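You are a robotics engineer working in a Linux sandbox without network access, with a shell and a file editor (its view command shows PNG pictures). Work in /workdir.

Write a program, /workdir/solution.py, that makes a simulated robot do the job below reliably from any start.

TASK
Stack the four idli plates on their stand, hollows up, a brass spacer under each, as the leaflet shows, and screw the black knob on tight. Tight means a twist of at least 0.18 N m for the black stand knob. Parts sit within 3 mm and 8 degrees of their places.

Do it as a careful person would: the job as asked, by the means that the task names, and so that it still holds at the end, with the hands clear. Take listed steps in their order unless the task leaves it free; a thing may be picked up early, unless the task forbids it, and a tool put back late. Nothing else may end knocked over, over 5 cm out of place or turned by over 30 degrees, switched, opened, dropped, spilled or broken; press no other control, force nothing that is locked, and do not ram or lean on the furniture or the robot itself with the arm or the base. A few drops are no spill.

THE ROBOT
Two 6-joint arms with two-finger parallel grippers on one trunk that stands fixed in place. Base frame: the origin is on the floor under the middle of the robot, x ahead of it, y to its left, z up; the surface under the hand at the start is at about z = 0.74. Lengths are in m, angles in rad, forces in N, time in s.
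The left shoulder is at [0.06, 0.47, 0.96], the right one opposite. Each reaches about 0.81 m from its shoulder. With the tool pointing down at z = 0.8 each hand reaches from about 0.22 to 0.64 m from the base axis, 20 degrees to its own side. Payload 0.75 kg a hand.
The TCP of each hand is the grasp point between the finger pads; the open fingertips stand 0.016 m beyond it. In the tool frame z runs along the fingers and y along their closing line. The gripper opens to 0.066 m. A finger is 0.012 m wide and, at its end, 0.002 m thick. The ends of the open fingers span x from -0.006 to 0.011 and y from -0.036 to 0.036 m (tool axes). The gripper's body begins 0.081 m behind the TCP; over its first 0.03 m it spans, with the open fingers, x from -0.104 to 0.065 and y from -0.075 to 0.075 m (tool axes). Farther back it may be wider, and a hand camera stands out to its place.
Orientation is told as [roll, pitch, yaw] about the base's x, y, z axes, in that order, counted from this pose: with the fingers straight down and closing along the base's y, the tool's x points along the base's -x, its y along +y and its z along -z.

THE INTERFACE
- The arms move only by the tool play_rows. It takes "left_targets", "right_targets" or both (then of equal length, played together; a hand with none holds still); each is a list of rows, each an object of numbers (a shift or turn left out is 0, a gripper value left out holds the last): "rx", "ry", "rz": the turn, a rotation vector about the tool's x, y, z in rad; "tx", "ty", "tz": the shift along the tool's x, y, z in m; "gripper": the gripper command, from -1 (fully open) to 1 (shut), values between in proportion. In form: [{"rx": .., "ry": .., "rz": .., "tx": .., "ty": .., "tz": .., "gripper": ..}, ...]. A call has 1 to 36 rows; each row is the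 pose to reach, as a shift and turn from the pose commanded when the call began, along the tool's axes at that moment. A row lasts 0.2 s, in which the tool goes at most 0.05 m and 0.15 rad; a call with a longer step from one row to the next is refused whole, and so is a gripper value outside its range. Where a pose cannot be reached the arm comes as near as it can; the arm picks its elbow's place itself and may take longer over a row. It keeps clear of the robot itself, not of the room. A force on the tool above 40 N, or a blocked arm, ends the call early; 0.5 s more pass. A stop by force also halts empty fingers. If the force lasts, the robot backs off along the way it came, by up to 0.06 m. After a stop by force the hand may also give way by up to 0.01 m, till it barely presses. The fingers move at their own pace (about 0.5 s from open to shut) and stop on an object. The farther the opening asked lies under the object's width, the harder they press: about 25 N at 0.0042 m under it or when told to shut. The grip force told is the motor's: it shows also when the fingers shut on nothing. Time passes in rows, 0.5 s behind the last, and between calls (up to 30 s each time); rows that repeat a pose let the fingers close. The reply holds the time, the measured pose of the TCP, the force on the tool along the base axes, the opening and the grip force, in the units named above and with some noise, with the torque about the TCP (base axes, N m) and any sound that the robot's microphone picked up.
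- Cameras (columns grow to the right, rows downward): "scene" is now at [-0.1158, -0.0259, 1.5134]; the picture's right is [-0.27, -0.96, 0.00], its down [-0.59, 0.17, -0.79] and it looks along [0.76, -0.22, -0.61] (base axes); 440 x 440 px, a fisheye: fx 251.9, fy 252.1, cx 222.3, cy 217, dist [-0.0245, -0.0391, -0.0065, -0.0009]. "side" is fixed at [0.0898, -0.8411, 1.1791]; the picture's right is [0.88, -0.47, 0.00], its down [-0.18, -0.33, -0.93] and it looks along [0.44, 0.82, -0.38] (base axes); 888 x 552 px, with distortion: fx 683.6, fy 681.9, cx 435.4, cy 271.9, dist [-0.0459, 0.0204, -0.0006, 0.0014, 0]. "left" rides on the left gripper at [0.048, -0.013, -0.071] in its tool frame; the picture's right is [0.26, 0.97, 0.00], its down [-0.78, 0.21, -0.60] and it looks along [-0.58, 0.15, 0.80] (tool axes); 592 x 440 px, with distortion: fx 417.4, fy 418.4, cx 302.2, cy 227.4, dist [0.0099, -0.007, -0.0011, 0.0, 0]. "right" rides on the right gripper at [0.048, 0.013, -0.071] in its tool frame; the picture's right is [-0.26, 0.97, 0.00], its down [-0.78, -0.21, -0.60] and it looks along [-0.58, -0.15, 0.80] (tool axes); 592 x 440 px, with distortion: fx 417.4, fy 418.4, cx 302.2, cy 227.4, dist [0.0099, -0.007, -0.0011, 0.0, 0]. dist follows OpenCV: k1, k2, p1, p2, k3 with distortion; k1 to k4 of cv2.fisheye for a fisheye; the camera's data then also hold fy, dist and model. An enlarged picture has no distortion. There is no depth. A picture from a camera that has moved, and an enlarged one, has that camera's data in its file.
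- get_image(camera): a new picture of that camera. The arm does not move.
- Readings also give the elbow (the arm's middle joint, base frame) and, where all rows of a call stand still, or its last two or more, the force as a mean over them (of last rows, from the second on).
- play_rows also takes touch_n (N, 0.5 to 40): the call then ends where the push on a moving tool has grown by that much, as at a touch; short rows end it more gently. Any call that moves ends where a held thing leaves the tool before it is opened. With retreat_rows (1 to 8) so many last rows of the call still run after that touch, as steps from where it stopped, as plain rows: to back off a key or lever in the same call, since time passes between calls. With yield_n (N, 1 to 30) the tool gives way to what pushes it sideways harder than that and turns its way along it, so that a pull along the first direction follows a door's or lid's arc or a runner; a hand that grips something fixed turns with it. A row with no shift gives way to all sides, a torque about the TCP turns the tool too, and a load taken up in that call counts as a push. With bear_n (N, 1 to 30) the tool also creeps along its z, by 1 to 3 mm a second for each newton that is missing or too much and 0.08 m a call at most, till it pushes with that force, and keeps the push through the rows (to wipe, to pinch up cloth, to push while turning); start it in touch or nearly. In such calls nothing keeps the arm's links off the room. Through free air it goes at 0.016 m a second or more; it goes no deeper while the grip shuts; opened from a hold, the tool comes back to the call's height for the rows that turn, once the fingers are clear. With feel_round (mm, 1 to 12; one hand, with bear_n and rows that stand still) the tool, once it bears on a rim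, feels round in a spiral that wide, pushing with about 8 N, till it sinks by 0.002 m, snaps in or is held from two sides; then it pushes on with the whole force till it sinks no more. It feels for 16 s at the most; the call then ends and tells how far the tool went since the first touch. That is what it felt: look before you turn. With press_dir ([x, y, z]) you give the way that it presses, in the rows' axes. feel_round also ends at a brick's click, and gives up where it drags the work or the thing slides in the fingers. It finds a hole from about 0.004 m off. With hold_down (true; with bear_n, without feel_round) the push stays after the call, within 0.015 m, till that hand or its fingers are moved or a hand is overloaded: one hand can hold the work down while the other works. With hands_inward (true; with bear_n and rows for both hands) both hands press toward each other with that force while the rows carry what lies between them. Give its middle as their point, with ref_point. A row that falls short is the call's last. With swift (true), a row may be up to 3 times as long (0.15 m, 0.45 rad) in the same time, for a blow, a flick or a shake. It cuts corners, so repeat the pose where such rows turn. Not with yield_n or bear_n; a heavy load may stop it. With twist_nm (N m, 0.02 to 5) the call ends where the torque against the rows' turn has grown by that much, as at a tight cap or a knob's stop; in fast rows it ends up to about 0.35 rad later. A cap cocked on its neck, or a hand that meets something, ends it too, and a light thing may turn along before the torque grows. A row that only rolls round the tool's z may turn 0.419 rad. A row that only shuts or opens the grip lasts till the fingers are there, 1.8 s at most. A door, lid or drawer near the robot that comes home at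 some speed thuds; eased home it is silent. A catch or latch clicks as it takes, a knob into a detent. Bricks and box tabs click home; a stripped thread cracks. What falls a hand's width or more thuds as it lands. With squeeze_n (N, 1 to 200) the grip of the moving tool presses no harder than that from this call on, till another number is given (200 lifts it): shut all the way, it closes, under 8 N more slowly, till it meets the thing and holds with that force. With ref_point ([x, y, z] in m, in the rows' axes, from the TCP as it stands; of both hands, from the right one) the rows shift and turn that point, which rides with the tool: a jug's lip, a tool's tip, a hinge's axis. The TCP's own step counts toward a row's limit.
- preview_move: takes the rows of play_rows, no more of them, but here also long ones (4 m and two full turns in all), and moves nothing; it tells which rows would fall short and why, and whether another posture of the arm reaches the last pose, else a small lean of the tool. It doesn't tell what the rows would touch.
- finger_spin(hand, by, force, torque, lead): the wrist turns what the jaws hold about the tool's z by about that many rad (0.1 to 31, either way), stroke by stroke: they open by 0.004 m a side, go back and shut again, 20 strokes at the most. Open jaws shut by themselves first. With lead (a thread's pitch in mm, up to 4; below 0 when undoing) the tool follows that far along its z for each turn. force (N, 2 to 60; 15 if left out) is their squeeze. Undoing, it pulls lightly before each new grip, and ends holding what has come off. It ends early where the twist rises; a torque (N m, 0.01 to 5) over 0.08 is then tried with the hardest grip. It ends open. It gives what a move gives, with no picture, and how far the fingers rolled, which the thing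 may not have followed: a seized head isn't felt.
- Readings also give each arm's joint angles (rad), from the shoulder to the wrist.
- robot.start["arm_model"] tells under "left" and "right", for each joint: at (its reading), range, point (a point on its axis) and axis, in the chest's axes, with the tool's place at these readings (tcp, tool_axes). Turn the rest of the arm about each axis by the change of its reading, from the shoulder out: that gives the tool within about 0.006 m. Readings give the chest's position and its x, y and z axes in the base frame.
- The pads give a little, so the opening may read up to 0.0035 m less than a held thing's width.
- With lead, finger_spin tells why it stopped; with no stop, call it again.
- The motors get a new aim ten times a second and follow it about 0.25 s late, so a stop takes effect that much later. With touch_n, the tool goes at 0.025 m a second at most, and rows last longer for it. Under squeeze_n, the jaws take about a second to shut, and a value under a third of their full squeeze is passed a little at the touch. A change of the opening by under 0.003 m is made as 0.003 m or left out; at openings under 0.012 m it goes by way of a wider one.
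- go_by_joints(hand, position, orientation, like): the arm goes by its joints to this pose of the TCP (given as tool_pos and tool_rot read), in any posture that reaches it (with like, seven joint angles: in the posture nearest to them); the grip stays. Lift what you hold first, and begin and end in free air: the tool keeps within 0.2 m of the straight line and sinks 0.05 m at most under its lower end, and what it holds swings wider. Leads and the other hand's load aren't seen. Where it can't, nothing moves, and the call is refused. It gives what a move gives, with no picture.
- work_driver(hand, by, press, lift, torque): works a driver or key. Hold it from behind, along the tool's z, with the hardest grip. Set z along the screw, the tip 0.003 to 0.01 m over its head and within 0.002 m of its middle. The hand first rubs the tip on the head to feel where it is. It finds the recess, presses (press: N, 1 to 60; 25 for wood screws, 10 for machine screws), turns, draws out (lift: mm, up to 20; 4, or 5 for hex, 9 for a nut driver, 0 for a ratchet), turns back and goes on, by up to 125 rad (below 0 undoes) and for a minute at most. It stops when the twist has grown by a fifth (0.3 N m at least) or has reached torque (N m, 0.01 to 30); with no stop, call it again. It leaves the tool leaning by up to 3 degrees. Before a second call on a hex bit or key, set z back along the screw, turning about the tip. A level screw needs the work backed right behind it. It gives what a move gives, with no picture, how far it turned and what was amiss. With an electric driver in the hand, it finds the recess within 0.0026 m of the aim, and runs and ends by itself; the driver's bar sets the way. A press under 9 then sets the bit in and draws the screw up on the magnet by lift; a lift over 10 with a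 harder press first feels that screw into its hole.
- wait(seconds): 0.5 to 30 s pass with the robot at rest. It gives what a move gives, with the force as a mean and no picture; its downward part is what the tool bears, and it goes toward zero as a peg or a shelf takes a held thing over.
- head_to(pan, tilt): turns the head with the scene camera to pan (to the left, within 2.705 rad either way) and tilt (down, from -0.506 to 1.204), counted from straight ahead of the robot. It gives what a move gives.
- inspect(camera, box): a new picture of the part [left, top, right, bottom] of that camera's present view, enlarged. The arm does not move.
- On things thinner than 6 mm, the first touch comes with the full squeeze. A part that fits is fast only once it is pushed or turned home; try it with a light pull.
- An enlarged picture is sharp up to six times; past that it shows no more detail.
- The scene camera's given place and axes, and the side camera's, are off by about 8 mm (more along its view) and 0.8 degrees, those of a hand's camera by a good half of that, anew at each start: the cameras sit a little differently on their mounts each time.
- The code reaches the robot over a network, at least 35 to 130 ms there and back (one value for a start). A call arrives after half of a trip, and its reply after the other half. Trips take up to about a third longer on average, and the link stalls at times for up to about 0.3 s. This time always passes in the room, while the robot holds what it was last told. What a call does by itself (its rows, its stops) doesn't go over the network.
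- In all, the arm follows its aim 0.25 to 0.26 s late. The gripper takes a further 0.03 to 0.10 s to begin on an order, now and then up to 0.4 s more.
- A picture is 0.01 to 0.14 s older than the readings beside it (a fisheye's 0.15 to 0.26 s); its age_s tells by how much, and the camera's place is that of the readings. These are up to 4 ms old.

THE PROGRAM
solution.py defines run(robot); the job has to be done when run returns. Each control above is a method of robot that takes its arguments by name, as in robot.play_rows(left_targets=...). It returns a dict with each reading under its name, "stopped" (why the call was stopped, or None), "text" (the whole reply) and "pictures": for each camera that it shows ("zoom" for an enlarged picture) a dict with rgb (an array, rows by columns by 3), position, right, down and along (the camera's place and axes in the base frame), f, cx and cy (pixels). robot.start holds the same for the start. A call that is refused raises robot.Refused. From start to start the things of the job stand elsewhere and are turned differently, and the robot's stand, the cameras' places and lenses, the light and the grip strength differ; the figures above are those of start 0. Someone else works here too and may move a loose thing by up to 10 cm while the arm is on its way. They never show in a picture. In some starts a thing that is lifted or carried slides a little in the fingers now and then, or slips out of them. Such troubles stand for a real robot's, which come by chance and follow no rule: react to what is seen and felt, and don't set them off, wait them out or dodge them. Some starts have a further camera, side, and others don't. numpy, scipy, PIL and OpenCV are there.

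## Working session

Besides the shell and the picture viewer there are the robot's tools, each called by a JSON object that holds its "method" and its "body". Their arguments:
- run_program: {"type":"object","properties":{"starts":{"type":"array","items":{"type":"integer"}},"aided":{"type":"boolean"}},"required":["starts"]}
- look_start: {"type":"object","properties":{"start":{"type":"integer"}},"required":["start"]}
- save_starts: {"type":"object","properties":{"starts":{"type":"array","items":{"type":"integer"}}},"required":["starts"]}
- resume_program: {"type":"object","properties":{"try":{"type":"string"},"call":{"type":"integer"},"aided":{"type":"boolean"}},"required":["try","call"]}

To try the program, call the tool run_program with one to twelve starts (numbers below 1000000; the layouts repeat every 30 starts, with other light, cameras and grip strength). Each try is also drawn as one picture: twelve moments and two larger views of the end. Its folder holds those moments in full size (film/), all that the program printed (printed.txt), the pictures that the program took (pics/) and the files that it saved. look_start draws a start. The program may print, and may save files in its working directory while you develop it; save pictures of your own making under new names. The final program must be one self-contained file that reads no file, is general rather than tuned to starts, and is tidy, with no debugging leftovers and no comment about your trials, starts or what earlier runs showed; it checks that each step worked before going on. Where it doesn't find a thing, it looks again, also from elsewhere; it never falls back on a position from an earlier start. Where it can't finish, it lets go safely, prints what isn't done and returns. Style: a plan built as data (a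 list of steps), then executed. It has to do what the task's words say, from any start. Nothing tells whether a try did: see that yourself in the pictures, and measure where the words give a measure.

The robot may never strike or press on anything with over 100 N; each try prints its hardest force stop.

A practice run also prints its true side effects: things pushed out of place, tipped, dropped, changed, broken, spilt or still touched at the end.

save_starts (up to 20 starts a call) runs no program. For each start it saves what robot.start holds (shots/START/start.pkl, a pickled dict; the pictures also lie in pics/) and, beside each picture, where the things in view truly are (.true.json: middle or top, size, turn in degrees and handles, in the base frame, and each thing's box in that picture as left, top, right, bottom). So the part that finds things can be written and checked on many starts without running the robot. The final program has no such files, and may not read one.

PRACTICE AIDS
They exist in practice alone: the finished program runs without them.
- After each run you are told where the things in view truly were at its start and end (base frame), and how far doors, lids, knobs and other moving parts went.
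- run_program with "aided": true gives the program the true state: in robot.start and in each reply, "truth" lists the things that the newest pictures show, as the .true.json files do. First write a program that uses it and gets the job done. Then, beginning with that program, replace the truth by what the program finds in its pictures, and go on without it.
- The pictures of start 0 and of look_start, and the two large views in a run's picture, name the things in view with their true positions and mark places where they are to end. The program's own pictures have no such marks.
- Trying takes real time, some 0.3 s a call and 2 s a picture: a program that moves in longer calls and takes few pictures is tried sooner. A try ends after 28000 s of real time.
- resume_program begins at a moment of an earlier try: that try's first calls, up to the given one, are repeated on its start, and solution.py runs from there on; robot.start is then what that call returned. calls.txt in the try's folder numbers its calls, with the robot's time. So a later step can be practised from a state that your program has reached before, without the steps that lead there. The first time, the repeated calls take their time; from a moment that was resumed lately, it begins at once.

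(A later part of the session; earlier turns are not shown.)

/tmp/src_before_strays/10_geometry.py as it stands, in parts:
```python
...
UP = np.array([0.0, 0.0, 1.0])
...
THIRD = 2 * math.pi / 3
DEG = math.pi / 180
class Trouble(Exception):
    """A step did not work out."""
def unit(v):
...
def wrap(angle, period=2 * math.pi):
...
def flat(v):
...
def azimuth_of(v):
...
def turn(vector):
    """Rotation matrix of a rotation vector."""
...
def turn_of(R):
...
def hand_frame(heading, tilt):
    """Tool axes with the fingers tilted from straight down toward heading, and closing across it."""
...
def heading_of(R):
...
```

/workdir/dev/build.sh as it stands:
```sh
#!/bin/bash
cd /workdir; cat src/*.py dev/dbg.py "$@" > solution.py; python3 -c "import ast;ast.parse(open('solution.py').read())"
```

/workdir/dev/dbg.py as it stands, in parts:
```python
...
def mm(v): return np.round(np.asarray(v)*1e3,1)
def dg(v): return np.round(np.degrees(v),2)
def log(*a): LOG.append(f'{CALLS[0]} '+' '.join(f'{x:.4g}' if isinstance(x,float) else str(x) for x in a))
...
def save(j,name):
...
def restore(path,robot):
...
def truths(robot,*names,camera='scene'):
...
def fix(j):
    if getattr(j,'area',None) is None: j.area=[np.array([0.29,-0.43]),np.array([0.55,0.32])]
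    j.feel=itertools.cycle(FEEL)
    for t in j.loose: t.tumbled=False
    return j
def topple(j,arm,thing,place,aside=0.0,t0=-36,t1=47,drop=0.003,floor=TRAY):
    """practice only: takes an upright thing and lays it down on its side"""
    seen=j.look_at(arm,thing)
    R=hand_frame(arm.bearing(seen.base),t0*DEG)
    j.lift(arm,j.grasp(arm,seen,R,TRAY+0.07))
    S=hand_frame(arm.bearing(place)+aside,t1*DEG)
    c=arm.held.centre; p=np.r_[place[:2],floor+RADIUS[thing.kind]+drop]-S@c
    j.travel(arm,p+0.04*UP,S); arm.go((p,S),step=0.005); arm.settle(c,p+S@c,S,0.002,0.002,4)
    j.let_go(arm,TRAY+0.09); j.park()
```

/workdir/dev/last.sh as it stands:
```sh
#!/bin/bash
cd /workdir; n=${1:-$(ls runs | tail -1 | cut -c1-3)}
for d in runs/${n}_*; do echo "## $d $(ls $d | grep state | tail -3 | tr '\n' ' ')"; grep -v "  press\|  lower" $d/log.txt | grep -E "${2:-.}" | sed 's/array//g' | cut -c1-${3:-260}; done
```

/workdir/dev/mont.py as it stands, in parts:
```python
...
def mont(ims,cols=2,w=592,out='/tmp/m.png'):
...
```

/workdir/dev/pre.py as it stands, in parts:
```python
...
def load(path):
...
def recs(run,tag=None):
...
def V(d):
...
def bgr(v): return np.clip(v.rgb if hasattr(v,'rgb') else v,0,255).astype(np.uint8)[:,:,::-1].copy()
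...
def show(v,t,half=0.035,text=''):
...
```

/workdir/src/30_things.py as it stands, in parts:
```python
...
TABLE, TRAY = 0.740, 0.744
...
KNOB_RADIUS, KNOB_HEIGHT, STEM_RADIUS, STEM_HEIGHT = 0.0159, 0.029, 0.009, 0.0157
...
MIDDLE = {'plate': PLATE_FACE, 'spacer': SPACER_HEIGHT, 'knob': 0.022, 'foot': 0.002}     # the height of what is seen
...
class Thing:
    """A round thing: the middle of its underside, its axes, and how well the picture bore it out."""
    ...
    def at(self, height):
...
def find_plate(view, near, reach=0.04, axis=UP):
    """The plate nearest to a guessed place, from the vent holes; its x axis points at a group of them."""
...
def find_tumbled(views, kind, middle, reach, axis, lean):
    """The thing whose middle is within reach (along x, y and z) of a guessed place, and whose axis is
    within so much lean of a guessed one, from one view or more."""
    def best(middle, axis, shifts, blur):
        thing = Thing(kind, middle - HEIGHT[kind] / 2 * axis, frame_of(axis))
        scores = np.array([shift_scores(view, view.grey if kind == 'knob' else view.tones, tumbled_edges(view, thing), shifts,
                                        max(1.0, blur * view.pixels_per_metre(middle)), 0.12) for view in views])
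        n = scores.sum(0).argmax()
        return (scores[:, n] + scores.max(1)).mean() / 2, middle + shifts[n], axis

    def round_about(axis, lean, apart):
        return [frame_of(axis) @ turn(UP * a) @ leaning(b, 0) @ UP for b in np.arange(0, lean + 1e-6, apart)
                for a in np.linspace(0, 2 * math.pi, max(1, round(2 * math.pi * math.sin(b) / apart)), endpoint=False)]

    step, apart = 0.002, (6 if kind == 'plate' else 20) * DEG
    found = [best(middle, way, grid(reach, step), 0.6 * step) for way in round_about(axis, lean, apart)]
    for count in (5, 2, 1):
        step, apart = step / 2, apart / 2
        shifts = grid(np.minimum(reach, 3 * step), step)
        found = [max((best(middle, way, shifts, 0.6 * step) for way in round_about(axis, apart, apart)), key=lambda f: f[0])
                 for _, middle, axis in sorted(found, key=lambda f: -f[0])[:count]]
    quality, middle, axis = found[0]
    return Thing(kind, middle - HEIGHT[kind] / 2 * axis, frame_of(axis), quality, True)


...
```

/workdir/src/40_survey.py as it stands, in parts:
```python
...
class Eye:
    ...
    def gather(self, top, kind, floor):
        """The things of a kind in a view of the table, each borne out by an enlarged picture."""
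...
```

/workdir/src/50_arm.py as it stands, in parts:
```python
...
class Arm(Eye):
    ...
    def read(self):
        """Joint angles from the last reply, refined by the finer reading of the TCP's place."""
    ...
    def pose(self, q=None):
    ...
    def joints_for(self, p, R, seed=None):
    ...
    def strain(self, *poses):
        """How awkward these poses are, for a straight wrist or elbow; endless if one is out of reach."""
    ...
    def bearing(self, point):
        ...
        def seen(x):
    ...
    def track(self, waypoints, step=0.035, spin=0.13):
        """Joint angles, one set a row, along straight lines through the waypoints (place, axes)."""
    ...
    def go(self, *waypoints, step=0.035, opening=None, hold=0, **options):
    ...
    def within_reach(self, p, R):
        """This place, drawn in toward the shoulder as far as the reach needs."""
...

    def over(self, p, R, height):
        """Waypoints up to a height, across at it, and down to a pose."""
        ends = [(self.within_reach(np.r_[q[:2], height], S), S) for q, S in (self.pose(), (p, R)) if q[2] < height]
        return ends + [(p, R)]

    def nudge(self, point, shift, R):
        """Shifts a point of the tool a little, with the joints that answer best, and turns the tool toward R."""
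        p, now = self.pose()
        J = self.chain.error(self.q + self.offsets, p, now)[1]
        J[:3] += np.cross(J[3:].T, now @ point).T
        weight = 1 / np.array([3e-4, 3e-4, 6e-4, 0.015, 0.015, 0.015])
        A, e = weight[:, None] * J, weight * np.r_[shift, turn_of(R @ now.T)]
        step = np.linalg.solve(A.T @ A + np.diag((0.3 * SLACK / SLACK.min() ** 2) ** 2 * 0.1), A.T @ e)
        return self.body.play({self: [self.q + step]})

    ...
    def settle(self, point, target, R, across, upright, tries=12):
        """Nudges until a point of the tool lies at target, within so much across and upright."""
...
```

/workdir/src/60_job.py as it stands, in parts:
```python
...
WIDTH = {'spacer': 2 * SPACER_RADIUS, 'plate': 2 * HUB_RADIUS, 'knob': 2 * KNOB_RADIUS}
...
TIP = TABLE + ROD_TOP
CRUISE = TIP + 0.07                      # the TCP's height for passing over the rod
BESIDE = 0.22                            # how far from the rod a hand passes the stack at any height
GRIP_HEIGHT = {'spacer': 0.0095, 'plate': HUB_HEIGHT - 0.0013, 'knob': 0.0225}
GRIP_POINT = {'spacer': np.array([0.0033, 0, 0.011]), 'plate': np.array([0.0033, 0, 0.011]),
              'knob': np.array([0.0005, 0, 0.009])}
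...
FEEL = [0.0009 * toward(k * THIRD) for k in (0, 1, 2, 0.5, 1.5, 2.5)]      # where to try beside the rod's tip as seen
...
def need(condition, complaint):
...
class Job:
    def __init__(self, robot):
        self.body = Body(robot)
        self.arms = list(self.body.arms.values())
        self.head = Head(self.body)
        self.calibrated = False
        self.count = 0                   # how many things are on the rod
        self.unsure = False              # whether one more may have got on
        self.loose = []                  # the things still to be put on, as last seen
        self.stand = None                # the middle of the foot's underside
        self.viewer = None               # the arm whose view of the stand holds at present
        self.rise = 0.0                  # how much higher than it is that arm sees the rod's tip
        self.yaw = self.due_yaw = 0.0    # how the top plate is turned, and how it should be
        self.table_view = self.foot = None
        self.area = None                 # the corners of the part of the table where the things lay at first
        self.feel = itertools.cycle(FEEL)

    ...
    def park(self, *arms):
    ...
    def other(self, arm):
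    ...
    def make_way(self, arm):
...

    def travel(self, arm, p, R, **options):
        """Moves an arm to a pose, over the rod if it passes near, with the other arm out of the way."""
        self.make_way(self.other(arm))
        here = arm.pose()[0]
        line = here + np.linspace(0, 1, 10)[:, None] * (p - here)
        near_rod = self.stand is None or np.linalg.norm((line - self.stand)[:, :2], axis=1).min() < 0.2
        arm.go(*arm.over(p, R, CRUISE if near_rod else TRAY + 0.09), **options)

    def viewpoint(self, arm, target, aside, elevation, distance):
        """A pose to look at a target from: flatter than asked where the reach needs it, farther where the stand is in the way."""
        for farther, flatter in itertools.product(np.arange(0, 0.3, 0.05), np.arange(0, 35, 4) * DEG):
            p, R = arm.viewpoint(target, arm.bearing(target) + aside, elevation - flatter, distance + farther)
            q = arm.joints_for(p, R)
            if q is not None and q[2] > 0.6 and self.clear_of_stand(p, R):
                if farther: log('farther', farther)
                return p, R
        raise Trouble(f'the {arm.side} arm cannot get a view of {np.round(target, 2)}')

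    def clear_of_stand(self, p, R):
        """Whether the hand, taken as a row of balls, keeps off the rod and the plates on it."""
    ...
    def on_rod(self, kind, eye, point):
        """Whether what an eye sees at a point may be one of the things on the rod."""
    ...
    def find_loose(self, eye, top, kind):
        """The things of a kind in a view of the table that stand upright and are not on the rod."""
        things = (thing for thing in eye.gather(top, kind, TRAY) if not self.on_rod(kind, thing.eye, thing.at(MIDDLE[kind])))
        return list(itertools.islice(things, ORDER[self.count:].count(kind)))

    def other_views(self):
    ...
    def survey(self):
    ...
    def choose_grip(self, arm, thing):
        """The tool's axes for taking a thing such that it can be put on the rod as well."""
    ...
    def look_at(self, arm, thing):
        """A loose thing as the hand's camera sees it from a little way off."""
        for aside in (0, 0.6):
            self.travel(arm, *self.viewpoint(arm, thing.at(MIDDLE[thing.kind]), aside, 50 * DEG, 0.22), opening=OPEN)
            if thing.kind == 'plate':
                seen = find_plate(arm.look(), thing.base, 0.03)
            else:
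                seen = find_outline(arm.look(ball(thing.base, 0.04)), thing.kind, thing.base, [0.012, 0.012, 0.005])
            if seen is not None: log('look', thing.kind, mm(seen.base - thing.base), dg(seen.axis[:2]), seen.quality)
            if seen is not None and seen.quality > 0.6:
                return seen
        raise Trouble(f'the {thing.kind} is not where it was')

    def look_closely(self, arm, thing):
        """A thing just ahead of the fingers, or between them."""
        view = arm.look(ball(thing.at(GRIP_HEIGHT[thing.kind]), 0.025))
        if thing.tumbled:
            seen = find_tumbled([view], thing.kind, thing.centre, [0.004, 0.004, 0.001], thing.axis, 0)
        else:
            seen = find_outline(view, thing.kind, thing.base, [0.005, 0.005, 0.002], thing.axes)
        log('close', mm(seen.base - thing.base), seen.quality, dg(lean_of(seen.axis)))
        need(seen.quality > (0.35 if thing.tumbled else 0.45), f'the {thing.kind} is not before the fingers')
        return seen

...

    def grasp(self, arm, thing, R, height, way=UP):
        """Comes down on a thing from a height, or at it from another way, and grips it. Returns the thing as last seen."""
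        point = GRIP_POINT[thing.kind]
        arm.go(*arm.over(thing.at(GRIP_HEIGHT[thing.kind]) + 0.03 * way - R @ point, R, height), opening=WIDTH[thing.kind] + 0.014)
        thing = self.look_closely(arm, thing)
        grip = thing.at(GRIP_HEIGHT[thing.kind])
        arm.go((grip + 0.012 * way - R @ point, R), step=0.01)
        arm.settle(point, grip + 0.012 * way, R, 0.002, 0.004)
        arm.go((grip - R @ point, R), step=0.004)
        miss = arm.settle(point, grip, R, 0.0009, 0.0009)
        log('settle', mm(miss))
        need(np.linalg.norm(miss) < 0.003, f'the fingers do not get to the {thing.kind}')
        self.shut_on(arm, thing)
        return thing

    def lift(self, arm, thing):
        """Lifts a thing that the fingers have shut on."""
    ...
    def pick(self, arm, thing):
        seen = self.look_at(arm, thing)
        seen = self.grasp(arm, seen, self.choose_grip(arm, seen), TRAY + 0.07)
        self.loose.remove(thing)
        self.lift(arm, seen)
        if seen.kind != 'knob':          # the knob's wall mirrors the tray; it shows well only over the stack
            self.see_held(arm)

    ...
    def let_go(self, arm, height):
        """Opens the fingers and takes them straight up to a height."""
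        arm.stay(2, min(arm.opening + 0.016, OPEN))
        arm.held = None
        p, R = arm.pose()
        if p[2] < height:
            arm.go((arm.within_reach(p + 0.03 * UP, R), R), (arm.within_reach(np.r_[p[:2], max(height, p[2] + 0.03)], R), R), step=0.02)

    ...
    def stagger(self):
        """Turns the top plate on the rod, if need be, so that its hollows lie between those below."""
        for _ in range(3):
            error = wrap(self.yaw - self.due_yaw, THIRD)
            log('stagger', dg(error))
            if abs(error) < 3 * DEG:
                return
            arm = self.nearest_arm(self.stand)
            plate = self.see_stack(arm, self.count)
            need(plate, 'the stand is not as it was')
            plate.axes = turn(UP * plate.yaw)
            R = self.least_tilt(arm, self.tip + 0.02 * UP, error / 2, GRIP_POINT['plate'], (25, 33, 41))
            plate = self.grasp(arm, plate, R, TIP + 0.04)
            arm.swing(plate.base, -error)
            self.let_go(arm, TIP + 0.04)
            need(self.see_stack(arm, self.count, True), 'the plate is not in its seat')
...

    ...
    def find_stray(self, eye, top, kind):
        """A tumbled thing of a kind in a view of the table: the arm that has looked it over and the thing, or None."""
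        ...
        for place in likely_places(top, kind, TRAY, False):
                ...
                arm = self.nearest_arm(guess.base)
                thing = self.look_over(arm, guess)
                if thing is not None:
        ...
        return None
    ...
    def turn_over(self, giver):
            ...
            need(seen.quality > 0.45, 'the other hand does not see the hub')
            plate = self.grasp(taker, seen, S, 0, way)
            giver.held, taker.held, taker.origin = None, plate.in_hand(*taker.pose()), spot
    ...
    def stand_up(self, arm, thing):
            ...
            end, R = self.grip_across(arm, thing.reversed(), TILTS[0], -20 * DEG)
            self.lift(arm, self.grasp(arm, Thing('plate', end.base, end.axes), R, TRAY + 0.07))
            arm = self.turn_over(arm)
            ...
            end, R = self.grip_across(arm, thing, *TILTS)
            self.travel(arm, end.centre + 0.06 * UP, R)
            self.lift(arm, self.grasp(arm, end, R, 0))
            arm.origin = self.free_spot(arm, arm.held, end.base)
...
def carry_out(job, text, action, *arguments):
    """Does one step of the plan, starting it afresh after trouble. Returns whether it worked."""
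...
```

```bash
cd /workdir && cat > /tmp/v.py <<'EOF'
exec(open('/workdir/dev/pre.py').read())
R=[d for d in recs('026') if d['tag'] in('look_over','look_closely')]
ims=[]
for d in R:
    v=V(d); im=(255*(bgr(v)/255)**0.7).astype(np.uint8); cv2.putText(im,f"{d['tag']} {d['call']}",(5,20),0,0.7,(255,255,0),2); ims.append(cv2.resize(im,(480,360)))
    print(d['call'],[ (mm(h[0]),dg(heading_of(h[1])),dg(math.acos(-h[1][2,2]))) for h in d['hands']][1])
mont(ims,2)
EOF
python3 /tmp/v.py; cat dev/mont.py; ls runs/026_start5/film
```

```text
589 (array([ 470.6, -421.5,  802.6]), 6.75, 36.18)
621 (array([ 333.9, -294.1,  848.7]), 8.35, 3.29)
623 (array([ 368.7, -363.1,  849.9]), 70.84, 3.65)
626 (array([ 410.2, -311.8,  797.4]), 55.19, 45.13)
import sys,cv2,numpy as np
def mont(ims,cols=2,w=592,out='/tmp/m.png'):
    h=int(w*440/592); L=[]
    for im in ims:
        name=''
        if isinstance(im,str): name=im.split('/')[-1][:-4]; im=cv2.imread(im)
        s=min(w/im.shape[1],h/im.shape[0]); a=cv2.resize(im,None,fx=s,fy=s,interpolation=cv2.INTER_AREA if s<1 else cv2.INTER_CUBIC)
        c=np.zeros((h,w,3),np.uint8); c[:min(h,a.shape[0]),:min(w,a.shape[1])]=a[:h,:w]
        cv2.putText(c,name,(4,14),0,0.45,(255,255,0),1); L.append(c)
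    while len(L)%cols: L.append(np.zeros((h,w,3),np.uint8))
    cv2.imwrite(out,np.vstack([np.hstack(L[i:i+cols]) for i in range(0,len(L),cols)]))
if __name__=='__main__': mont(sys.argv[3:],int(sys.argv[1]),int(sys.argv[2]))
00_469s.png
01_499s.png
02_554s.png
03_583s.png
04_598s.png
05_603s.png
06_626s.png
07_628s.png
08_661s.png
09_671s.png
10_672s.png
11_672s.png
```

View /workdir/runs/026_start5/film.png

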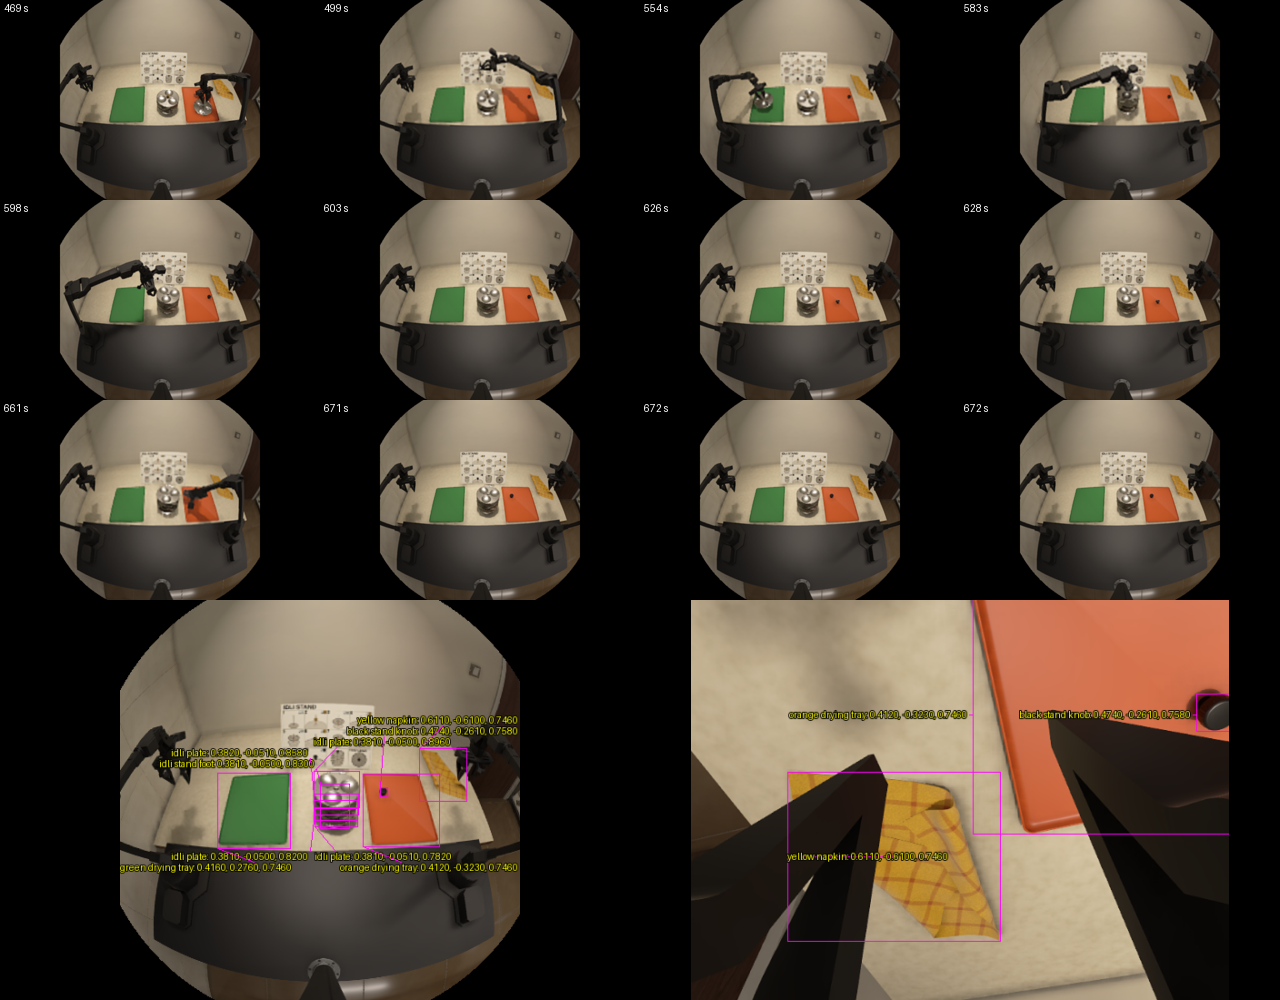

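```bash
cd /workdir && python3 - <<'EOF'
import re
p='src/60_job.py'; s=open(p).read()
old=s[s.index("    def travel(self"):s.index("    def viewpoint(self")]
new='''    def route(self, arm, p, R):
        """Waypoints to a pose: low over the table, or over the rod's height if the hand passes near the stand."""
        if self.stand is not None:
            low = arm.over(p, R, TRAY + 0.08)
            poses = [arm.pose(q) for q in arm.track(low)]
            room = BESIDE if arm.held else 0.15
            if all(np.linalg.norm(flat(p - self.stand)) > room and self.clear_of_stand(p, R) for p, R in poses):
                return low
        return arm.over(p, R, CRUISE)

    def travel(self, arm, p, R, **options):
        """Moves an arm to a pose, with the other arm out of the way."""
        self.make_way(self.other(arm))
        arm.go(*self.route(arm, p, R), **options)

'''
s=s.replace(old,new)
s=s.replace('''    def grasp(self, arm, thing, R, height, way=UP):
        """Comes down on a thing from a height, or at it from another way, and grips it. Returns the thing as last seen."""
        point = GRIP_POINT[thing.kind]
        arm.go(*arm.over(thing.at(GRIP_HEIGHT[thing.kind]) + 0.03 * way - R @ point, R, height), opening=WIDTH[thing.kind] + 0.014)
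''','''    def grasp(self, arm, thing, R, way=UP):
        """Comes at a thing from above, or from another way, and grips it. Returns the thing as last seen."""
        point = GRIP_POINT[thing.kind]
        arm.go(*self.route(arm, thing.at(GRIP_HEIGHT[thing.kind]) + 0.03 * way - R @ point, R), opening=WIDTH[thing.kind] + 0.014)
''')
s=s.replace("self.grasp(arm, seen, self.choose_grip(arm, seen), TRAY + 0.07)","self.grasp(arm, seen, self.choose_grip(arm, seen))")
s=s.replace("self.grasp(arm, plate, R, TIP + 0.04)","self.grasp(arm, plate, R)")
s=s.replace("self.grasp(taker, seen, S, 0, way)","self.grasp(taker, seen, S, way)")
s=s.replace("self.grasp(arm, Thing('plate', end.base, end.axes), R, TRAY + 0.07)","self.grasp(arm, Thing('plate', end.base, end.axes), R)")
s=s.replace("""            self.travel(arm, end.centre + 0.06 * UP, R)
            self.lift(arm, self.grasp(arm, end, R, 0))""","""            self.lift(arm, self.grasp(arm, end, R))""")
s=s.replace("[0.004, 0.004, 0.001], thing.axis, 0)","[0.004, 0.004, 0], thing.axis, 0)")
open(p,'w').write(s)
p='src/30_things.py'; s=open(p).read()
s=s.replace("for way in round_about(axis, apart, apart)), key","for way in round_about(axis, min(lean, apart), apart)), key")
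open(p,'w').write(s)
EOF
grep -n "grasp(" src/*.py; sed -n 175,179p src/20_camera.py
cat > dev/s1.py <<'EOF'
@guarded
def run(robot):
    j=fix(restore('/workdir/runs/026_start5/state_0599_lying.pkl',robot))
    j.survey()
    arm,t=j.find_stray(j.head,j.table_view,'knob')
    R=hand_frame(azimuth_of(t.axis),44*DEG)
    if arm.strain((t.centre,R))>100: log('unreachable; reversed trick'); 
    j.lift(arm,j.grasp(arm,t,R))
    S=hand_frame(arm.bearing(t.base),-38*DEG); c=arm.held.at(KNOB_HEIGHT); p=np.r_[0.42,-0.33,TRAY+0.005]-S@c
    j.travel(arm,p+0.04*UP,S); arm.go((p,S),step=0.005); arm.settle(c,p+S@c,S,0.002,0.002,4)
    j.let_go(arm,TRAY+0.09); j.park()
    log('MESS',truths(robot,'knob')); save(j,'upside')
    j.survey()
    log(carry_out(j,'knob',Job.stack,'knob'))
    log(truths(robot,'knob','plate'))
    save(j,'up')
EOF
dev/build.sh dev/s1.py
```

```text
src/60_job.py:388:    def grasp(self, arm, thing, R, way=UP):
src/60_job.py:412:        seen = self.grasp(arm, seen, self.choose_grip(arm, seen))
src/60_job.py:544:            plate = self.grasp(arm, plate, R)
src/60_job.py:691:            plate = self.grasp(taker, seen, S, way)
src/60_job.py:705:            self.lift(arm, self.grasp(arm, Thing('plate', end.base, end.axes), R))
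src/60_job.py:709:            self.lift(arm, self.grasp(arm, end, R))
def grid(reach, step):
    axes = [np.arange(-round(r / step), round(r / step) + 1) * step for r in reach]
    return np.stack(np.meshgrid(*axes, indexing='ij'), -1).reshape(-1, 3)
```

{"method": "resume_program", "body": {"try": "026_start5", "call": 599, "aided": true}}

```text
start 5: the program ran to its end; ended at 647 s after 26 calls; force stops 0; side effects: none; picture: runs/027_start5/film.png
truly, at the start (base frame, m): idli stand foot middle [0.498, -0.015, 0.83], turned 161.0 degrees; brass spacer middle [0.295, 0.178, 0.751], turned -88.0 degrees; idli plate middle [0.328, 0.316, 0.755], turned -88.0 degrees; brass spacer middle [0.285, -0.228, 0.751], turned -91.0 degrees; idli plate middle [0.322, -0.366, 0.755], turned -66.0 degrees; brass spacer middle [0.355, 0.18, 0.751], turned -88.0 degrees; idli plate middle [0.577, 0.31, 0.756], turned 20.0 degrees; brass spacer middle [0.345, -0.229, 0.751], turned -91.0 degrees; idli plate middle [0.497, -0.296, 0.755], turned -16.0 degrees; black stand knob middle [0.463, -0.423, 0.758], turned -91.0 degrees; orange drying tray middle [0.409, -0.325, 0.746], turned -91.0 degrees; green drying tray middle [0.416, 0.278, 0.746], turned -88.0 degrees; idli stand leaflet middle [0.731, -0.027, 0.873], turned -93.0 degrees
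truly, at the end (base frame, m): idli stand foot middle [0.381, -0.05, 0.83], turned 162.0 degrees; idli plate middle [0.382, -0.051, 0.858], turned 136.0 degrees; idli plate middle [0.381, -0.051, 0.782], turned 16.0 degrees; idli plate middle [0.381, -0.05, 0.896], turned 71.0 degrees; idli plate middle [0.381, -0.05, 0.82], turned -44.0 degrees; black stand knob middle [0.412, -0.302, 0.76], turned -35.0 degrees; orange drying tray middle [0.409, -0.325, 0.746], turned -91.0 degrees; green drying tray middle [0.416, 0.276, 0.746], turned -87.0 degrees; yellow napkin middle [0.611, -0.61, 0.746], its own corners [[0.536, -0.608, 0.741], [0.434, -0.704, 0.742], [0.621, -0.548, 0.742], [0.805, -0.543, 0.749]], 54% lying open; idli stand leaflet middle [0.731, -0.027, 0.873], turned -93.0 degrees
g.tumbled else 0.45), f'the {thing.kind} is not before the fingers')
    ~~~~^^^^^^^^^^^^^^^^^^^^^^^^^^^^^^^^^^^^^^^^^^^^^^^^^^^^^^^^^^^^^^^^^^^^^^^^^^^^^^^^^^^^^^^^^^^^^^^^^
  File "solution.py", line 1113, in need
    raise Trouble(complaint)
<run_path>.Trouble: the knob is not before the fingers
```

```bash
cd /workdir && dev/last.sh
```

```text
## runs/027_start5 
613 survey [382.8 -48.9 740. ] []
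619 strays knob [(([ 407.5, -298.3,  758.5]), 0.54), (([688.3,  30.5, 758.5]), 0.35), (([ 662.1, -739.2,  758.5]), 0.41), (([ 585.3, -709.8,  758.5]), 0.37), (([581.9, 692.4, 758.5]), 0.36), (([ 509.6, -678.8,  758.5]), 0.34)]
623 looked over [ 414.2 -300.3  760.7] 96.84 -124.7 0.5943609
625 close [-0.5 -0.7  0. ] 0.3299 96.84
625 Traceback (most recent call last):
  File "solution.py", line 1888, in run
    try: f(robot)
         ~^^^^^^^
  File "solution.py", line 1943, in run
    j.lift(arm,j.grasp(arm,t,R))
               ~~~~~~~^^^^^^^^^
  File "solution.py", line 1478, in grasp
    thing = self.look_closely(arm, thing)
  File "solution.py", line 1466, in look_closely
    need(seen.quality > (0.35 if thing.tumbled else 0.45), f'the {thing.kind} is not before the fingers')
    ~~~~^^^^^^^^^^^^^^^^^^^^^^^^^^^^^^^^^^^^^^^^^^^^^^^^^^^^^^^^^^^^^^^^^^^^^^^^^^^^^^^^^^^^^^^^^^^^^^^^^
  File "solution.py", line 1113, in need
    raise Trouble(complaint)
<run_path>.Trouble: the knob is not before the fingers
```

```bash
cd /workdir && cat > /tmp/v.py <<'EOF'
exec(open('/workdir/dev/pre.py').read())
for d in recs('026','find')+recs('025','see_stack'):
    v=V(d); p=find_plate(v,np.array([0.381,-0.05,0.884]),0.02)
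    if p: print(d['run'],d['call'],mm(p.base),dg(wrap(p.yaw,THIRD)))
ims=[]
for d in recs('027','look_closely'):
    v=V(d); t=d['loc']['thing']; t=Thing(t['kind'],t['base'],t['axes'],1,True)
    s=find_tumbled([v],'knob',t.centre,[0.004,0.004,0],t.axis,0)
    ims+=[show(v,t,0.03),show(v,s,0.03,str(s.quality))]
mont(ims,2,540)
EOF
python3 /tmp/v.py
```

```text
026_start5 584 [384.1 -49.1 883.4] -18.92
026_start5 607 [384.1 -49.1 883.4] -18.92
026_start5 609 [384.4 -48.9 883.4] -18.87
026_start5 646 [384.1 -49.1 883.4] -18.92
025_start5 510 [383.3 -49.5 845.6] 46.26
025_start5 575 [382.3 -49.8 884. ] -13.88
```

View /tmp/m.png

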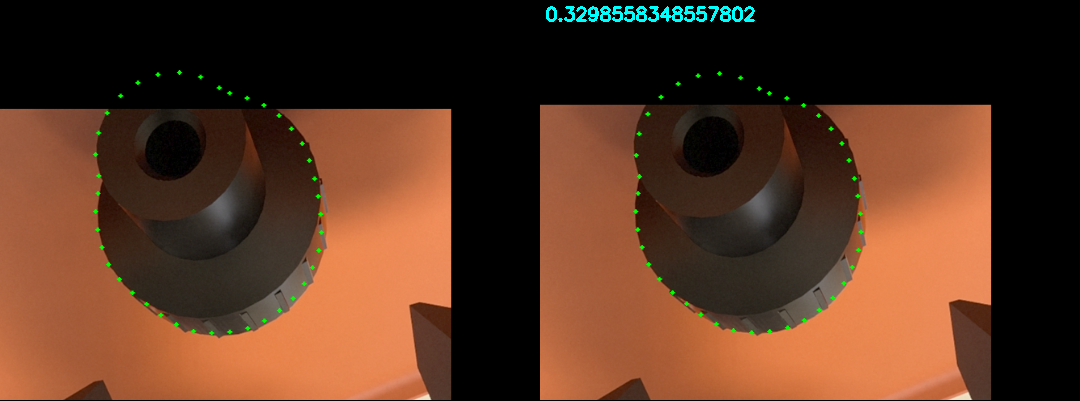

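```bash
cd /workdir && python3 - <<'EOF'
p='src/60_job.py'; s=open(p).read()
s=s.replace("self.lift(arm, self.grasp(arm, end, R))","self.lift(arm, self.grasp(arm, end, R, unit(UP - R[:, 2])))")
s=s.replace("(0.35 if thing.tumbled else 0.45)","(0.3 if thing.tumbled else 0.45)")
open(p,'w').write(s)
EOF
cat > dev/s2.py <<'EOF'
@guarded
def run(robot):
    j=fix(restore('/workdir/runs/025_start5/state_0576_eight.pkl',robot))
    log(truths(robot,'plate','foot'))
    j.park()
    log(truths(robot,'plate','foot'))
EOF
dev/build.sh dev/s2.py
```

```text
(no output)
```

{"method": "resume_program", "body": {"try": "025_start5", "call": 576, "aided": true}}

```text
start 5: the program ran to its end; ended at 602 s after 3 calls; force stops 0; side effects: none; picture: runs/028_start5/film.png
truly, at the start (base frame, m): idli stand foot middle [0.498, -0.015, 0.83], turned 161.0 degrees; brass spacer middle [0.295, 0.178, 0.751], turned -88.0 degrees; idli plate middle [0.328, 0.316, 0.755], turned -88.0 degrees; brass spacer middle [0.285, -0.228, 0.751], turned -91.0 degrees; idli plate middle [0.322, -0.366, 0.755], turned -66.0 degrees; brass spacer middle [0.355, 0.18, 0.751], turned -88.0 degrees; idli plate middle [0.577, 0.31, 0.756], turned 20.0 degrees; brass spacer middle [0.345, -0.229, 0.751], turned -91.0 degrees; idli plate middle [0.497, -0.296, 0.755], turned -16.0 degrees; black stand knob middle [0.463, -0.423, 0.758], turned -91.0 degrees; orange drying tray middle [0.409, -0.325, 0.746], turned -91.0 degrees; green drying tray middle [0.416, 0.278, 0.746], turned -88.0 degrees; idli stand leaflet middle [0.731, -0.027, 0.873], turned -93.0 degrees
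truly, at the end (base frame, m): idli stand foot middle [0.381, -0.05, 0.83], turned 162.0 degrees; idli plate middle [0.382, -0.051, 0.858], turned 136.0 degrees; idli plate middle [0.381, -0.051, 0.782], turned 16.0 degrees; idli plate middle [0.381, -0.05, 0.896], turned 71.0 degrees; idli plate middle [0.381, -0.05, 0.82], turned -44.0 degrees; black stand knob middle [0.463, -0.423, 0.758], turned -91.0 degrees; orange drying tray middle [0.409, -0.325, 0.746], turned -91.0 degrees; green drying tray middle [0.416, 0.276, 0.746], turned -87.0 degrees; yellow napkin middle [0.611, -0.61, 0.746], its own corners [[0.536, -0.608, 0.741], [0.434, -0.704, 0.742], [0.621, -0.548, 0.742], [0.805, -0.543, 0.749]], 54% lying open
```

```bash
cd /workdir && dev/last.sh "" . 400; sed -i 's/j.lift(arm,j.grasp(arm,t,R))/j.lift(arm,j.grasp(arm,t,R,unit(UP-R[:,2])))/' dev/s1.py; dev/build.sh dev/s1.py
```

```text
## runs/028_start5 
577 [('d foot', [0.381, -0.05, 0.83], 0, 162.0), (' plate', [0.382, -0.051, 0.858], 0, 136.0), (' plate', [0.381, -0.051, 0.782], 0, 16.0), (' plate', [0.381, -0.05, 0.896], 0, 71.0), (' plate', [0.381, -0.05, 0.82], 0, -44.0)]
579 [('d foot', [0.381, -0.05, 0.83], 0, 162.0), (' plate', [0.382, -0.051, 0.858], 0, 136.0), (' plate', [0.381, -0.051, 0.782], 0, 16.0), (' plate', [0.381, -0.05, 0.896], 0, 71.0), (' plate', [0.381, -0.05, 0.82], 0, -44.0)]
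```

{"method": "resume_program", "body": {"try": "026_start5", "call": 599, "aided": true}}

```text
start 5: the program ran to its end; ended at 666 s after 39 calls; force stops 0; side effects: none; picture: runs/029_start5/film.png
truly, at the start (base frame, m): idli stand foot middle [0.498, -0.015, 0.83], turned 161.0 degrees; brass spacer middle [0.295, 0.178, 0.751], turned -88.0 degrees; idli plate middle [0.328, 0.316, 0.755], turned -88.0 degrees; brass spacer middle [0.285, -0.228, 0.751], turned -91.0 degrees; idli plate middle [0.322, -0.366, 0.755], turned -66.0 degrees; brass spacer middle [0.355, 0.18, 0.751], turned -88.0 degrees; idli plate middle [0.577, 0.31, 0.756], turned 20.0 degrees; brass spacer middle [0.345, -0.229, 0.751], turned -91.0 degrees; idli plate middle [0.497, -0.296, 0.755], turned -16.0 degrees; black stand knob middle [0.463, -0.423, 0.758], turned -91.0 degrees; orange drying tray middle [0.409, -0.325, 0.746], turned -91.0 degrees; green drying tray middle [0.416, 0.278, 0.746], turned -88.0 degrees; idli stand leaflet middle [0.731, -0.027, 0.873], turned -93.0 degrees
truly, at the end (base frame, m): idli stand foot middle [0.381, -0.05, 0.83], turned 162.0 degrees; idli plate middle [0.382, -0.051, 0.858], turned 136.0 degrees; idli plate middle [0.381, -0.051, 0.782], turned 16.0 degrees; idli plate middle [0.381, -0.05, 0.896], turned 71.0 degrees; idli plate middle [0.381, -0.05, 0.82], turned -44.0 degrees; black stand knob middle [0.425, -0.324, 0.758], turned 112.0 degrees; orange drying tray middle [0.409, -0.325, 0.746], turned -91.0 degrees; yellow napkin middle [0.611, -0.61, 0.746], its own corners [[0.536, -0.608, 0.741], [0.434, -0.704, 0.742], [0.621, -0.548, 0.742], [0.805, -0.543, 0.749]], 54% lying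 open; green drying tray middle [0.416, 0.276, 0.746], turned -87.0 degrees; idli stand leaflet middle [0.731, -0.027, 0.873], turned -93.0 degrees
UISE))
                         ~~~~~~~~~^^^^^^^^^^^^^^^^^^^^^^^^^^^^^^^^^^^^^^^^^^^^^^^^^^^^^^^^^^^^^^^^^^^^^^^^^^
  File "solution.py", line 894, in track
    raise Trouble(f'the {self.side} arm cannot reach {np.round(p1, 3)}')
<run_path>.Trouble: the right arm cannot reach [ 0.422 -0.329  0.99 ]
```

```bash
cd /workdir && dev/last.sh
```

```text
## runs/029_start5 
613 survey [382.7 -48.9 740. ] []
619 strays knob [(([ 407. , -298.6,  758.5]), 0.54), (([688.3,  30.5, 758.5]), 0.35), (([ 662.4, -739.2,  758.5]), 0.41), (([581.9, 692.4, 758.5]), 0.36), (([ 586.8, -711.6,  758.5]), 0.38), (([763.3,  -4.3, 758.5]), 0.28)]
623 looked over [ 414.2 -300.3  760.7] 96.84 -124.7 0.59228605
625 close [0.5 0.  0. ] 0.4805 96.84
631 settle [0.5 0.7 0.8]
632 width 0.0293
638 Traceback (most recent call last):
  File "solution.py", line 1888, in run
    try: f(robot)
         ~^^^^^^^
  File "solution.py", line 1946, in run
    j.let_go(arm,TRAY+0.09); j.park()
                             ~~~~~~^^
  File "solution.py", line 1141, in park
    self.body.play({arm: arm.track(arm.over(arm.chain.shoulder + [0.26, 0, 0.07], hand_frame(0, 0), CRUISE))
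                         ~~~~~~~~~^^^^^^^^^^^^^^^^^^^^^^^^^^^^^^^^^^^^^^^^^^^^^^^^^^^^^^^^^^^^^^^^^^^^^^^^^^
  File "solution.py", line 894, in track
    raise Trouble(f'the {self.side} arm cannot reach {np.round(p1, 3)}')
<run_path>.Trouble: the right arm cannot reach [ 0.422 -0.329  0.99 ]
```

```bash
cd /workdir && python3 - <<'EOF'
p='src/50_arm.py'; s=open(p).read()
old=s[s.index("    def over(self"):s.index("    def nudge(self")]
new='''    def raised(self, p, R, height):
        """This pose at another height, drawn in and turned toward straight down as far as the joints need."""
        upright = turn_of(hand_frame(heading_of(R), 0) @ R.T)
        for share in (0, 0.25, 0.5, 0.75, 1):
            S = turn(share * upright) @ R
            place = self.within_reach(np.r_[p[:2], height], S)
            q = self.joints_for(place, S)
            if q is not None and q[4] < self.chain.range[4, 1] - 0.2:
                break
        return place, S

    def over(self, p, R, height):
        """Waypoints up to a height, across at it, and down to a pose."""
        return [self.raised(*pose, height) for pose in (self.pose(), (p, R)) if pose[0][2] < height] + [(p, R)]

'''
s=s.replace(old,new); open(p,'w').write(s)
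EOF
cat > /tmp/fz.py <<'EOF'
exec(open('/workdir/dev/pre.py').read())
import pickle
class Rb: pass
rb=Rb(); rb.start=pickle.load(open(sorted(glob.glob('/workdir/shots/*/start.pkl'))[0],'rb'))
j=fix(restore('/workdir/runs/025_start5/state_0576_eight.pkl',rb))
print(j.arms[0].chain.range.T)
rng=np.random.default_rng(0); bad=[]; n=0
for k in range(900):
    arm=j.arms[k%2]; s=np.sign(arm.chain.shoulder[1])
    P=np.array([rng.uniform(0.22,0.66),s*rng.uniform(-0.0,0.55),0.765])
    tilt=rng.uniform(-38,50); aside=rng.uniform(-170,170)
    R=hand_frame(arm.bearing(P)+aside*DEG,tilt*DEG)
    if arm.strain((P,R),(P+0.05*UP,R))>3: continue
    n+=1
    park=(arm.chain.shoulder+[0.26,0,0.07],hand_frame(0,0))
    for name in ('down','letgo','park'):
        try:
            if name=='down':
                arm.q=arm.joints_for(*park); arm.q=arm.track([j.viewpoint(arm,P,0,50*DEG,0.22)])[-1]
                arm.q=arm.track(j.route(arm,P+0.03*UP,R)+[(P,R)])[-1]
            if name=='letgo': arm.q=arm.track([(arm.within_reach(P+0.03*UP,R),R),arm.raised(P,R,TRAY+0.09)])[-1]
            if name=='park': path=arm.track(arm.over(*park,CRUISE)); assert np.abs(path[-1]-arm.joints_for(*park)).max()<0.01,path[-1]
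        except (Trouble,AssertionError) as e:
            bad.append((name,arm.side,P.round(2),round(tilt),round(aside),str(e)[-40:])); break
print(n,len(bad)); [print(b) for b in bad[:25]]
EOF
time python3 /tmp/fz.py
```

```text
[[-3.0543 -1.8151  0.0349 -3.0543 -1.8326 -3.0543]
 [ 3.0543  1.2217  3.1067  3.0543  2.1991  3.0543]]
665 3
('down', 'left', array([0.63, 0.21, 0.76]), -23, 128, 'eft arm cannot reach [0.632 0.213 0.824]')
('down', 'left', array([0.5 , 0.07, 0.76]), -19, 141, 'eft arm cannot reach [0.496 0.066 0.99 ]')
('down', 'right', array([ 0.61, -0.17,  0.76]), -33, 139, ' arm cannot reach [ 0.61  -0.166  0.824]')
real	0m32.829s
user	0m32.666s
sys	0m0.162s
```

```bash
cd /workdir && python3 - <<'EOF'
p='src/60_job.py'; s=open(p).read()
s=s.replace("arm.go((arm.within_reach(p + 0.03 * UP, R), R), (arm.within_reach(np.r_[p[:2], max(height, p[2] + 0.03)], R), R), step=0.02)",
"arm.go((arm.within_reach(p + 0.03 * UP, R), R), arm.raised(p, R, max(height, p[2] + 0.03)), step=0.02)")
open(p,'w').write(s)
EOF
dev/build.sh dev/s1.py
```

```text
(no output)
```

{"method": "resume_program", "body": {"try": "026_start5", "call": 599, "aided": true}}

```text
start 5: the program ran to its end; ended at 763 s after 142 calls; force stops 0; side effects: none; picture: runs/030_start5/film.png
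truly, at the start (base frame, m): idli stand foot middle [0.498, -0.015, 0.83], turned 161.0 degrees; brass spacer middle [0.295, 0.178, 0.751], turned -88.0 degrees; idli plate middle [0.328, 0.316, 0.755], turned -88.0 degrees; brass spacer middle [0.285, -0.228, 0.751], turned -91.0 degrees; idli plate middle [0.322, -0.366, 0.755], turned -66.0 degrees; brass spacer middle [0.355, 0.18, 0.751], turned -88.0 degrees; idli plate middle [0.577, 0.31, 0.756], turned 20.0 degrees; brass spacer middle [0.345, -0.229, 0.751], turned -91.0 degrees; idli plate middle [0.497, -0.296, 0.755], turned -16.0 degrees; black stand knob middle [0.463, -0.423, 0.758], turned -91.0 degrees; orange drying tray middle [0.409, -0.325, 0.746], turned -91.0 degrees; green drying tray middle [0.416, 0.278, 0.746], turned -88.0 degrees; idli stand leaflet middle [0.731, -0.027, 0.873], turned -93.0 degrees
truly, at the end (base frame, m): idli stand foot middle [0.381, -0.05, 0.83], turned 162.0 degrees; idli plate middle [0.382, -0.051, 0.858], turned 136.0 degrees; idli plate middle [0.381, -0.051, 0.782], turned 16.0 degrees; idli plate middle [0.381, -0.05, 0.896], turned 71.0 degrees; idli plate middle [0.381, -0.05, 0.82], turned -44.0 degrees; black stand knob middle [0.423, -0.334, 0.758], turned 109.0 degrees; orange drying tray middle [0.409, -0.325, 0.746], turned -91.0 degrees; yellow napkin middle [0.611, -0.61, 0.746], its own corners [[0.536, -0.608, 0.741], [0.434, -0.704, 0.742], [0.621, -0.548, 0.742], [0.805, -0.543, 0.749]], 54% lying open; green drying tray middle [0.416, 0.276, 0.746], turned -87.0 degrees
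Trouble in the step "knob": the knob is not where it was
Trouble in the step "knob": the knob is not where it was
Trouble in the step "knob": the knob is not where it was
Trouble in the step "knob": the knob is not where it was
Trouble in the step "knob": the knob is not where it was
```

```bash
cd /workdir && dev/last.sh
```

```text
## runs/030_start5 state_0641_upside.pkl state_0741_up.pkl 
613 survey [382.7 -48.9 740. ] []
619 strays knob [(([ 407. , -298.6,  758.5]), 0.54), (([688.3,  30.5, 758.5]), 0.35), (([ 661.3, -738.9,  758.5]), 0.41), (([583.1, 694.1, 758.5]), 0.35), (([ 584. , -708.6,  758.5]), 0.38), (([763.3,  -4.3, 758.5]), 0.28)]
623 looked over [ 414.2 -300.1  760.7] 96.84 -124.7 0.59023106
625 close [ 0.5 -0.2  0. ] 0.4579 96.84
632 settle [-0.7  0.   0.7]
633 width 0.0296
641 MESS [('d knob', [0.423, -0.334, 0.758], 180, 109.0)]
650 survey [382.7 -48.9 740. ] [('knob', ([ 415.9, -325.9]), 0.7)]
652 top plate [-0.5 -0.7  0.6] [ 0.04 -0.02] -5.5 12
656 rod [382.5 -48.7] [0.2 0.9 0.7] 0.96522075
658 look knob [ 6.6 -6.9 -8.4] [-0.  0.] 0.5469
660 look knob [  5.1 -13.2  -2.6] [ 0.02 -0.01] 0.3438
660 TROUBLE knob the knob is not where it was 12
670 survey [382.7 -48.9 740. ] [('knob', ([ 416. , -325.9]), 0.69)]
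672 top plate [-0.6 -1.1  0.4] [0.11 0.01] -0.67 12
676 rod [382.  -49.2] [-0.1  0.9  0.8] 0.94572544
678 look knob [ 6.2 -6.9 -8.2] [-0.01 -0.01] 0.4531
680 look knob [  5.2 -12.7  -4. ] [ 0.05 -0.06] 0.25
680 TROUBLE knob the knob is not where it was 12
690 survey [382.7 -48.9 740. ] [('knob', ([ 416.1, -325.9]), 0.67)]
692 top plate [-0.5 -0.7  0.5] [0.08 0.02] -0.55 12
696 rod [382.5 -48.9] [0.2 0.8 0.9] 0.98710084
698 look knob [ 5.9 -6.9 -8.3] [-0.02 -0.  ] 0.4844
700 look knob [  5.5 -12.3  -4.5] [ 0.05 -0.05] 0.3125
700 TROUBLE knob the knob is not where it was 12
710 survey [382.7 -48.9 740. ] [('knob', ([ 416.4, -325.9]), 0.69)]
712 top plate [-0.7 -1.1  0. ] [0.12 0.11] -0.66 12
716 rod [382.2 -49.1] [0.1 1.  1.1] 0.97449696
718 look knob [ -0.2 -10.2   0.3] [0.01 0.02] 0.4062
720 look knob [  5.3 -12.3  -4. ] [ 0.04 -0.03] 0.3281
720 TROUBLE knob the knob is not where it was 12
730 survey [382.7 -48.9 740. ] [('knob', ([ 416.1, -325.9]), 0.69)]
732 top plate [-0.4 -0.6  0.4] [0.08 0.01] -0.59 12
736 rod [382.  -49.1] [-0.4  0.4  1. ] 0.942628
738 look knob [  0.6 -10.1  -0.6] [0.01 0.01] 0.4062
740 look knob [  5.2 -12.2  -4.3] [ 0.05 -0.04] 0.3125
740 TROUBLE knob the knob is not where it was 12
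740 False
741 [(' plate', [0.382, -0.051, 0.858], 0, 136.0), (' plate', [0.381, -0.051, 0.782], 0, 16.0), (' plate', [0.381, -0.05, 0.896], 0, 71.0), (' plate', [0.381, -0.05, 0.82], 0, -44.0), ('d knob', [0.423, -0.334, 0.758], 180, 109.0)]
```

```bash
cd /workdir && python3 - <<'EOF'
p='src/60_job.py'; s=open(p).read()
s=s.replace("""        self.stand = None                # the middle""","""        self.doubted = []                # where a thing seemed to stand, but a nearer look did not bear it out
        self.stand = None                # the middle""")
s=s.replace("""        things = (thing for thing in eye.gather(top, kind, TRAY) if not self.on_rod(kind, thing.eye, thing.at(MIDDLE[kind])))
""","""        things = (thing for thing in eye.gather(top, kind, TRAY) if not self.on_rod(kind, thing.eye, thing.at(MIDDLE[kind]))
                  and (kind == 'plate' or all(np.linalg.norm(thing.base - place) > 0.005 for place in self.doubted)))
""")
s=s.replace("""        raise Trouble(f'the {thing.kind} is not where it was')

    def look_closely""","""        self.doubted.append(thing.base)
        raise Trouble(f'the {thing.kind} does not stand where it seemed to')

    def look_closely""")
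open(p,'w').write(s)
p='dev/dbg.py'; s=open(p).read()
s=s.replace("    j.feel=itertools.cycle(FEEL)\n","    j.feel=itertools.cycle(FEEL); j.__dict__.setdefault('doubted',[])\n")
s=s.replace("j.grasp(arm,seen,R,TRAY+0.07)","j.grasp(arm,seen,R)")
open(p,'w').write(s)
EOF
cat > dev/s1.py <<'EOF'
@guarded
def run(robot):
    j=fix(restore('/workdir/runs/030_start5/state_0641_upside.pkl',robot))
    j.survey()
    log(carry_out(j,'knob',Job.stack,'knob'))
    log(truths(robot,'knob','plate'))
    save(j,'up')
EOF
dev/build.sh dev/s1.py
```

```text
(no output)
```

{"method": "resume_program", "body": {"try": "030_start5", "call": 641, "aided": true}}

```text
start 5: the program ran to its end; ended at 837 s after 169 calls; force stops 0; side effects: none; picture: runs/031_start5/film.png
truly, at the start (base frame, m): idli stand foot middle [0.498, -0.015, 0.83], turned 161.0 degrees; brass spacer middle [0.295, 0.178, 0.751], turned -88.0 degrees; idli plate middle [0.328, 0.316, 0.755], turned -88.0 degrees; brass spacer middle [0.285, -0.228, 0.751], turned -91.0 degrees; idli plate middle [0.322, -0.366, 0.755], turned -66.0 degrees; brass spacer middle [0.355, 0.18, 0.751], turned -88.0 degrees; idli plate middle [0.577, 0.31, 0.756], turned 20.0 degrees; brass spacer middle [0.345, -0.229, 0.751], turned -91.0 degrees; idli plate middle [0.497, -0.296, 0.755], turned -16.0 degrees; black stand knob middle [0.463, -0.423, 0.758], turned -91.0 degrees; orange drying tray middle [0.409, -0.325, 0.746], turned -91.0 degrees; green drying tray middle [0.416, 0.278, 0.746], turned -88.0 degrees; idli stand leaflet middle [0.731, -0.027, 0.873], turned -93.0 degrees
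truly, at the end (base frame, m): idli stand foot middle [0.381, -0.049, 0.83], turned 160.0 degrees; idli plate middle [0.381, -0.049, 0.858], turned 134.0 degrees; idli plate middle [0.381, -0.049, 0.782], turned 15.0 degrees; idli plate middle [0.381, -0.049, 0.896], turned 70.0 degrees; idli plate middle [0.381, -0.048, 0.82], turned -45.0 degrees; black stand knob middle [0.381, -0.049, 0.927], turned 161.0 degrees; orange drying tray middle [0.403, -0.326, 0.746], turned -91.0 degrees; green drying tray middle [0.416, 0.276, 0.746], turned -87.0 degrees
Trouble in the step "knob": the knob does not stand where it seemed to
```

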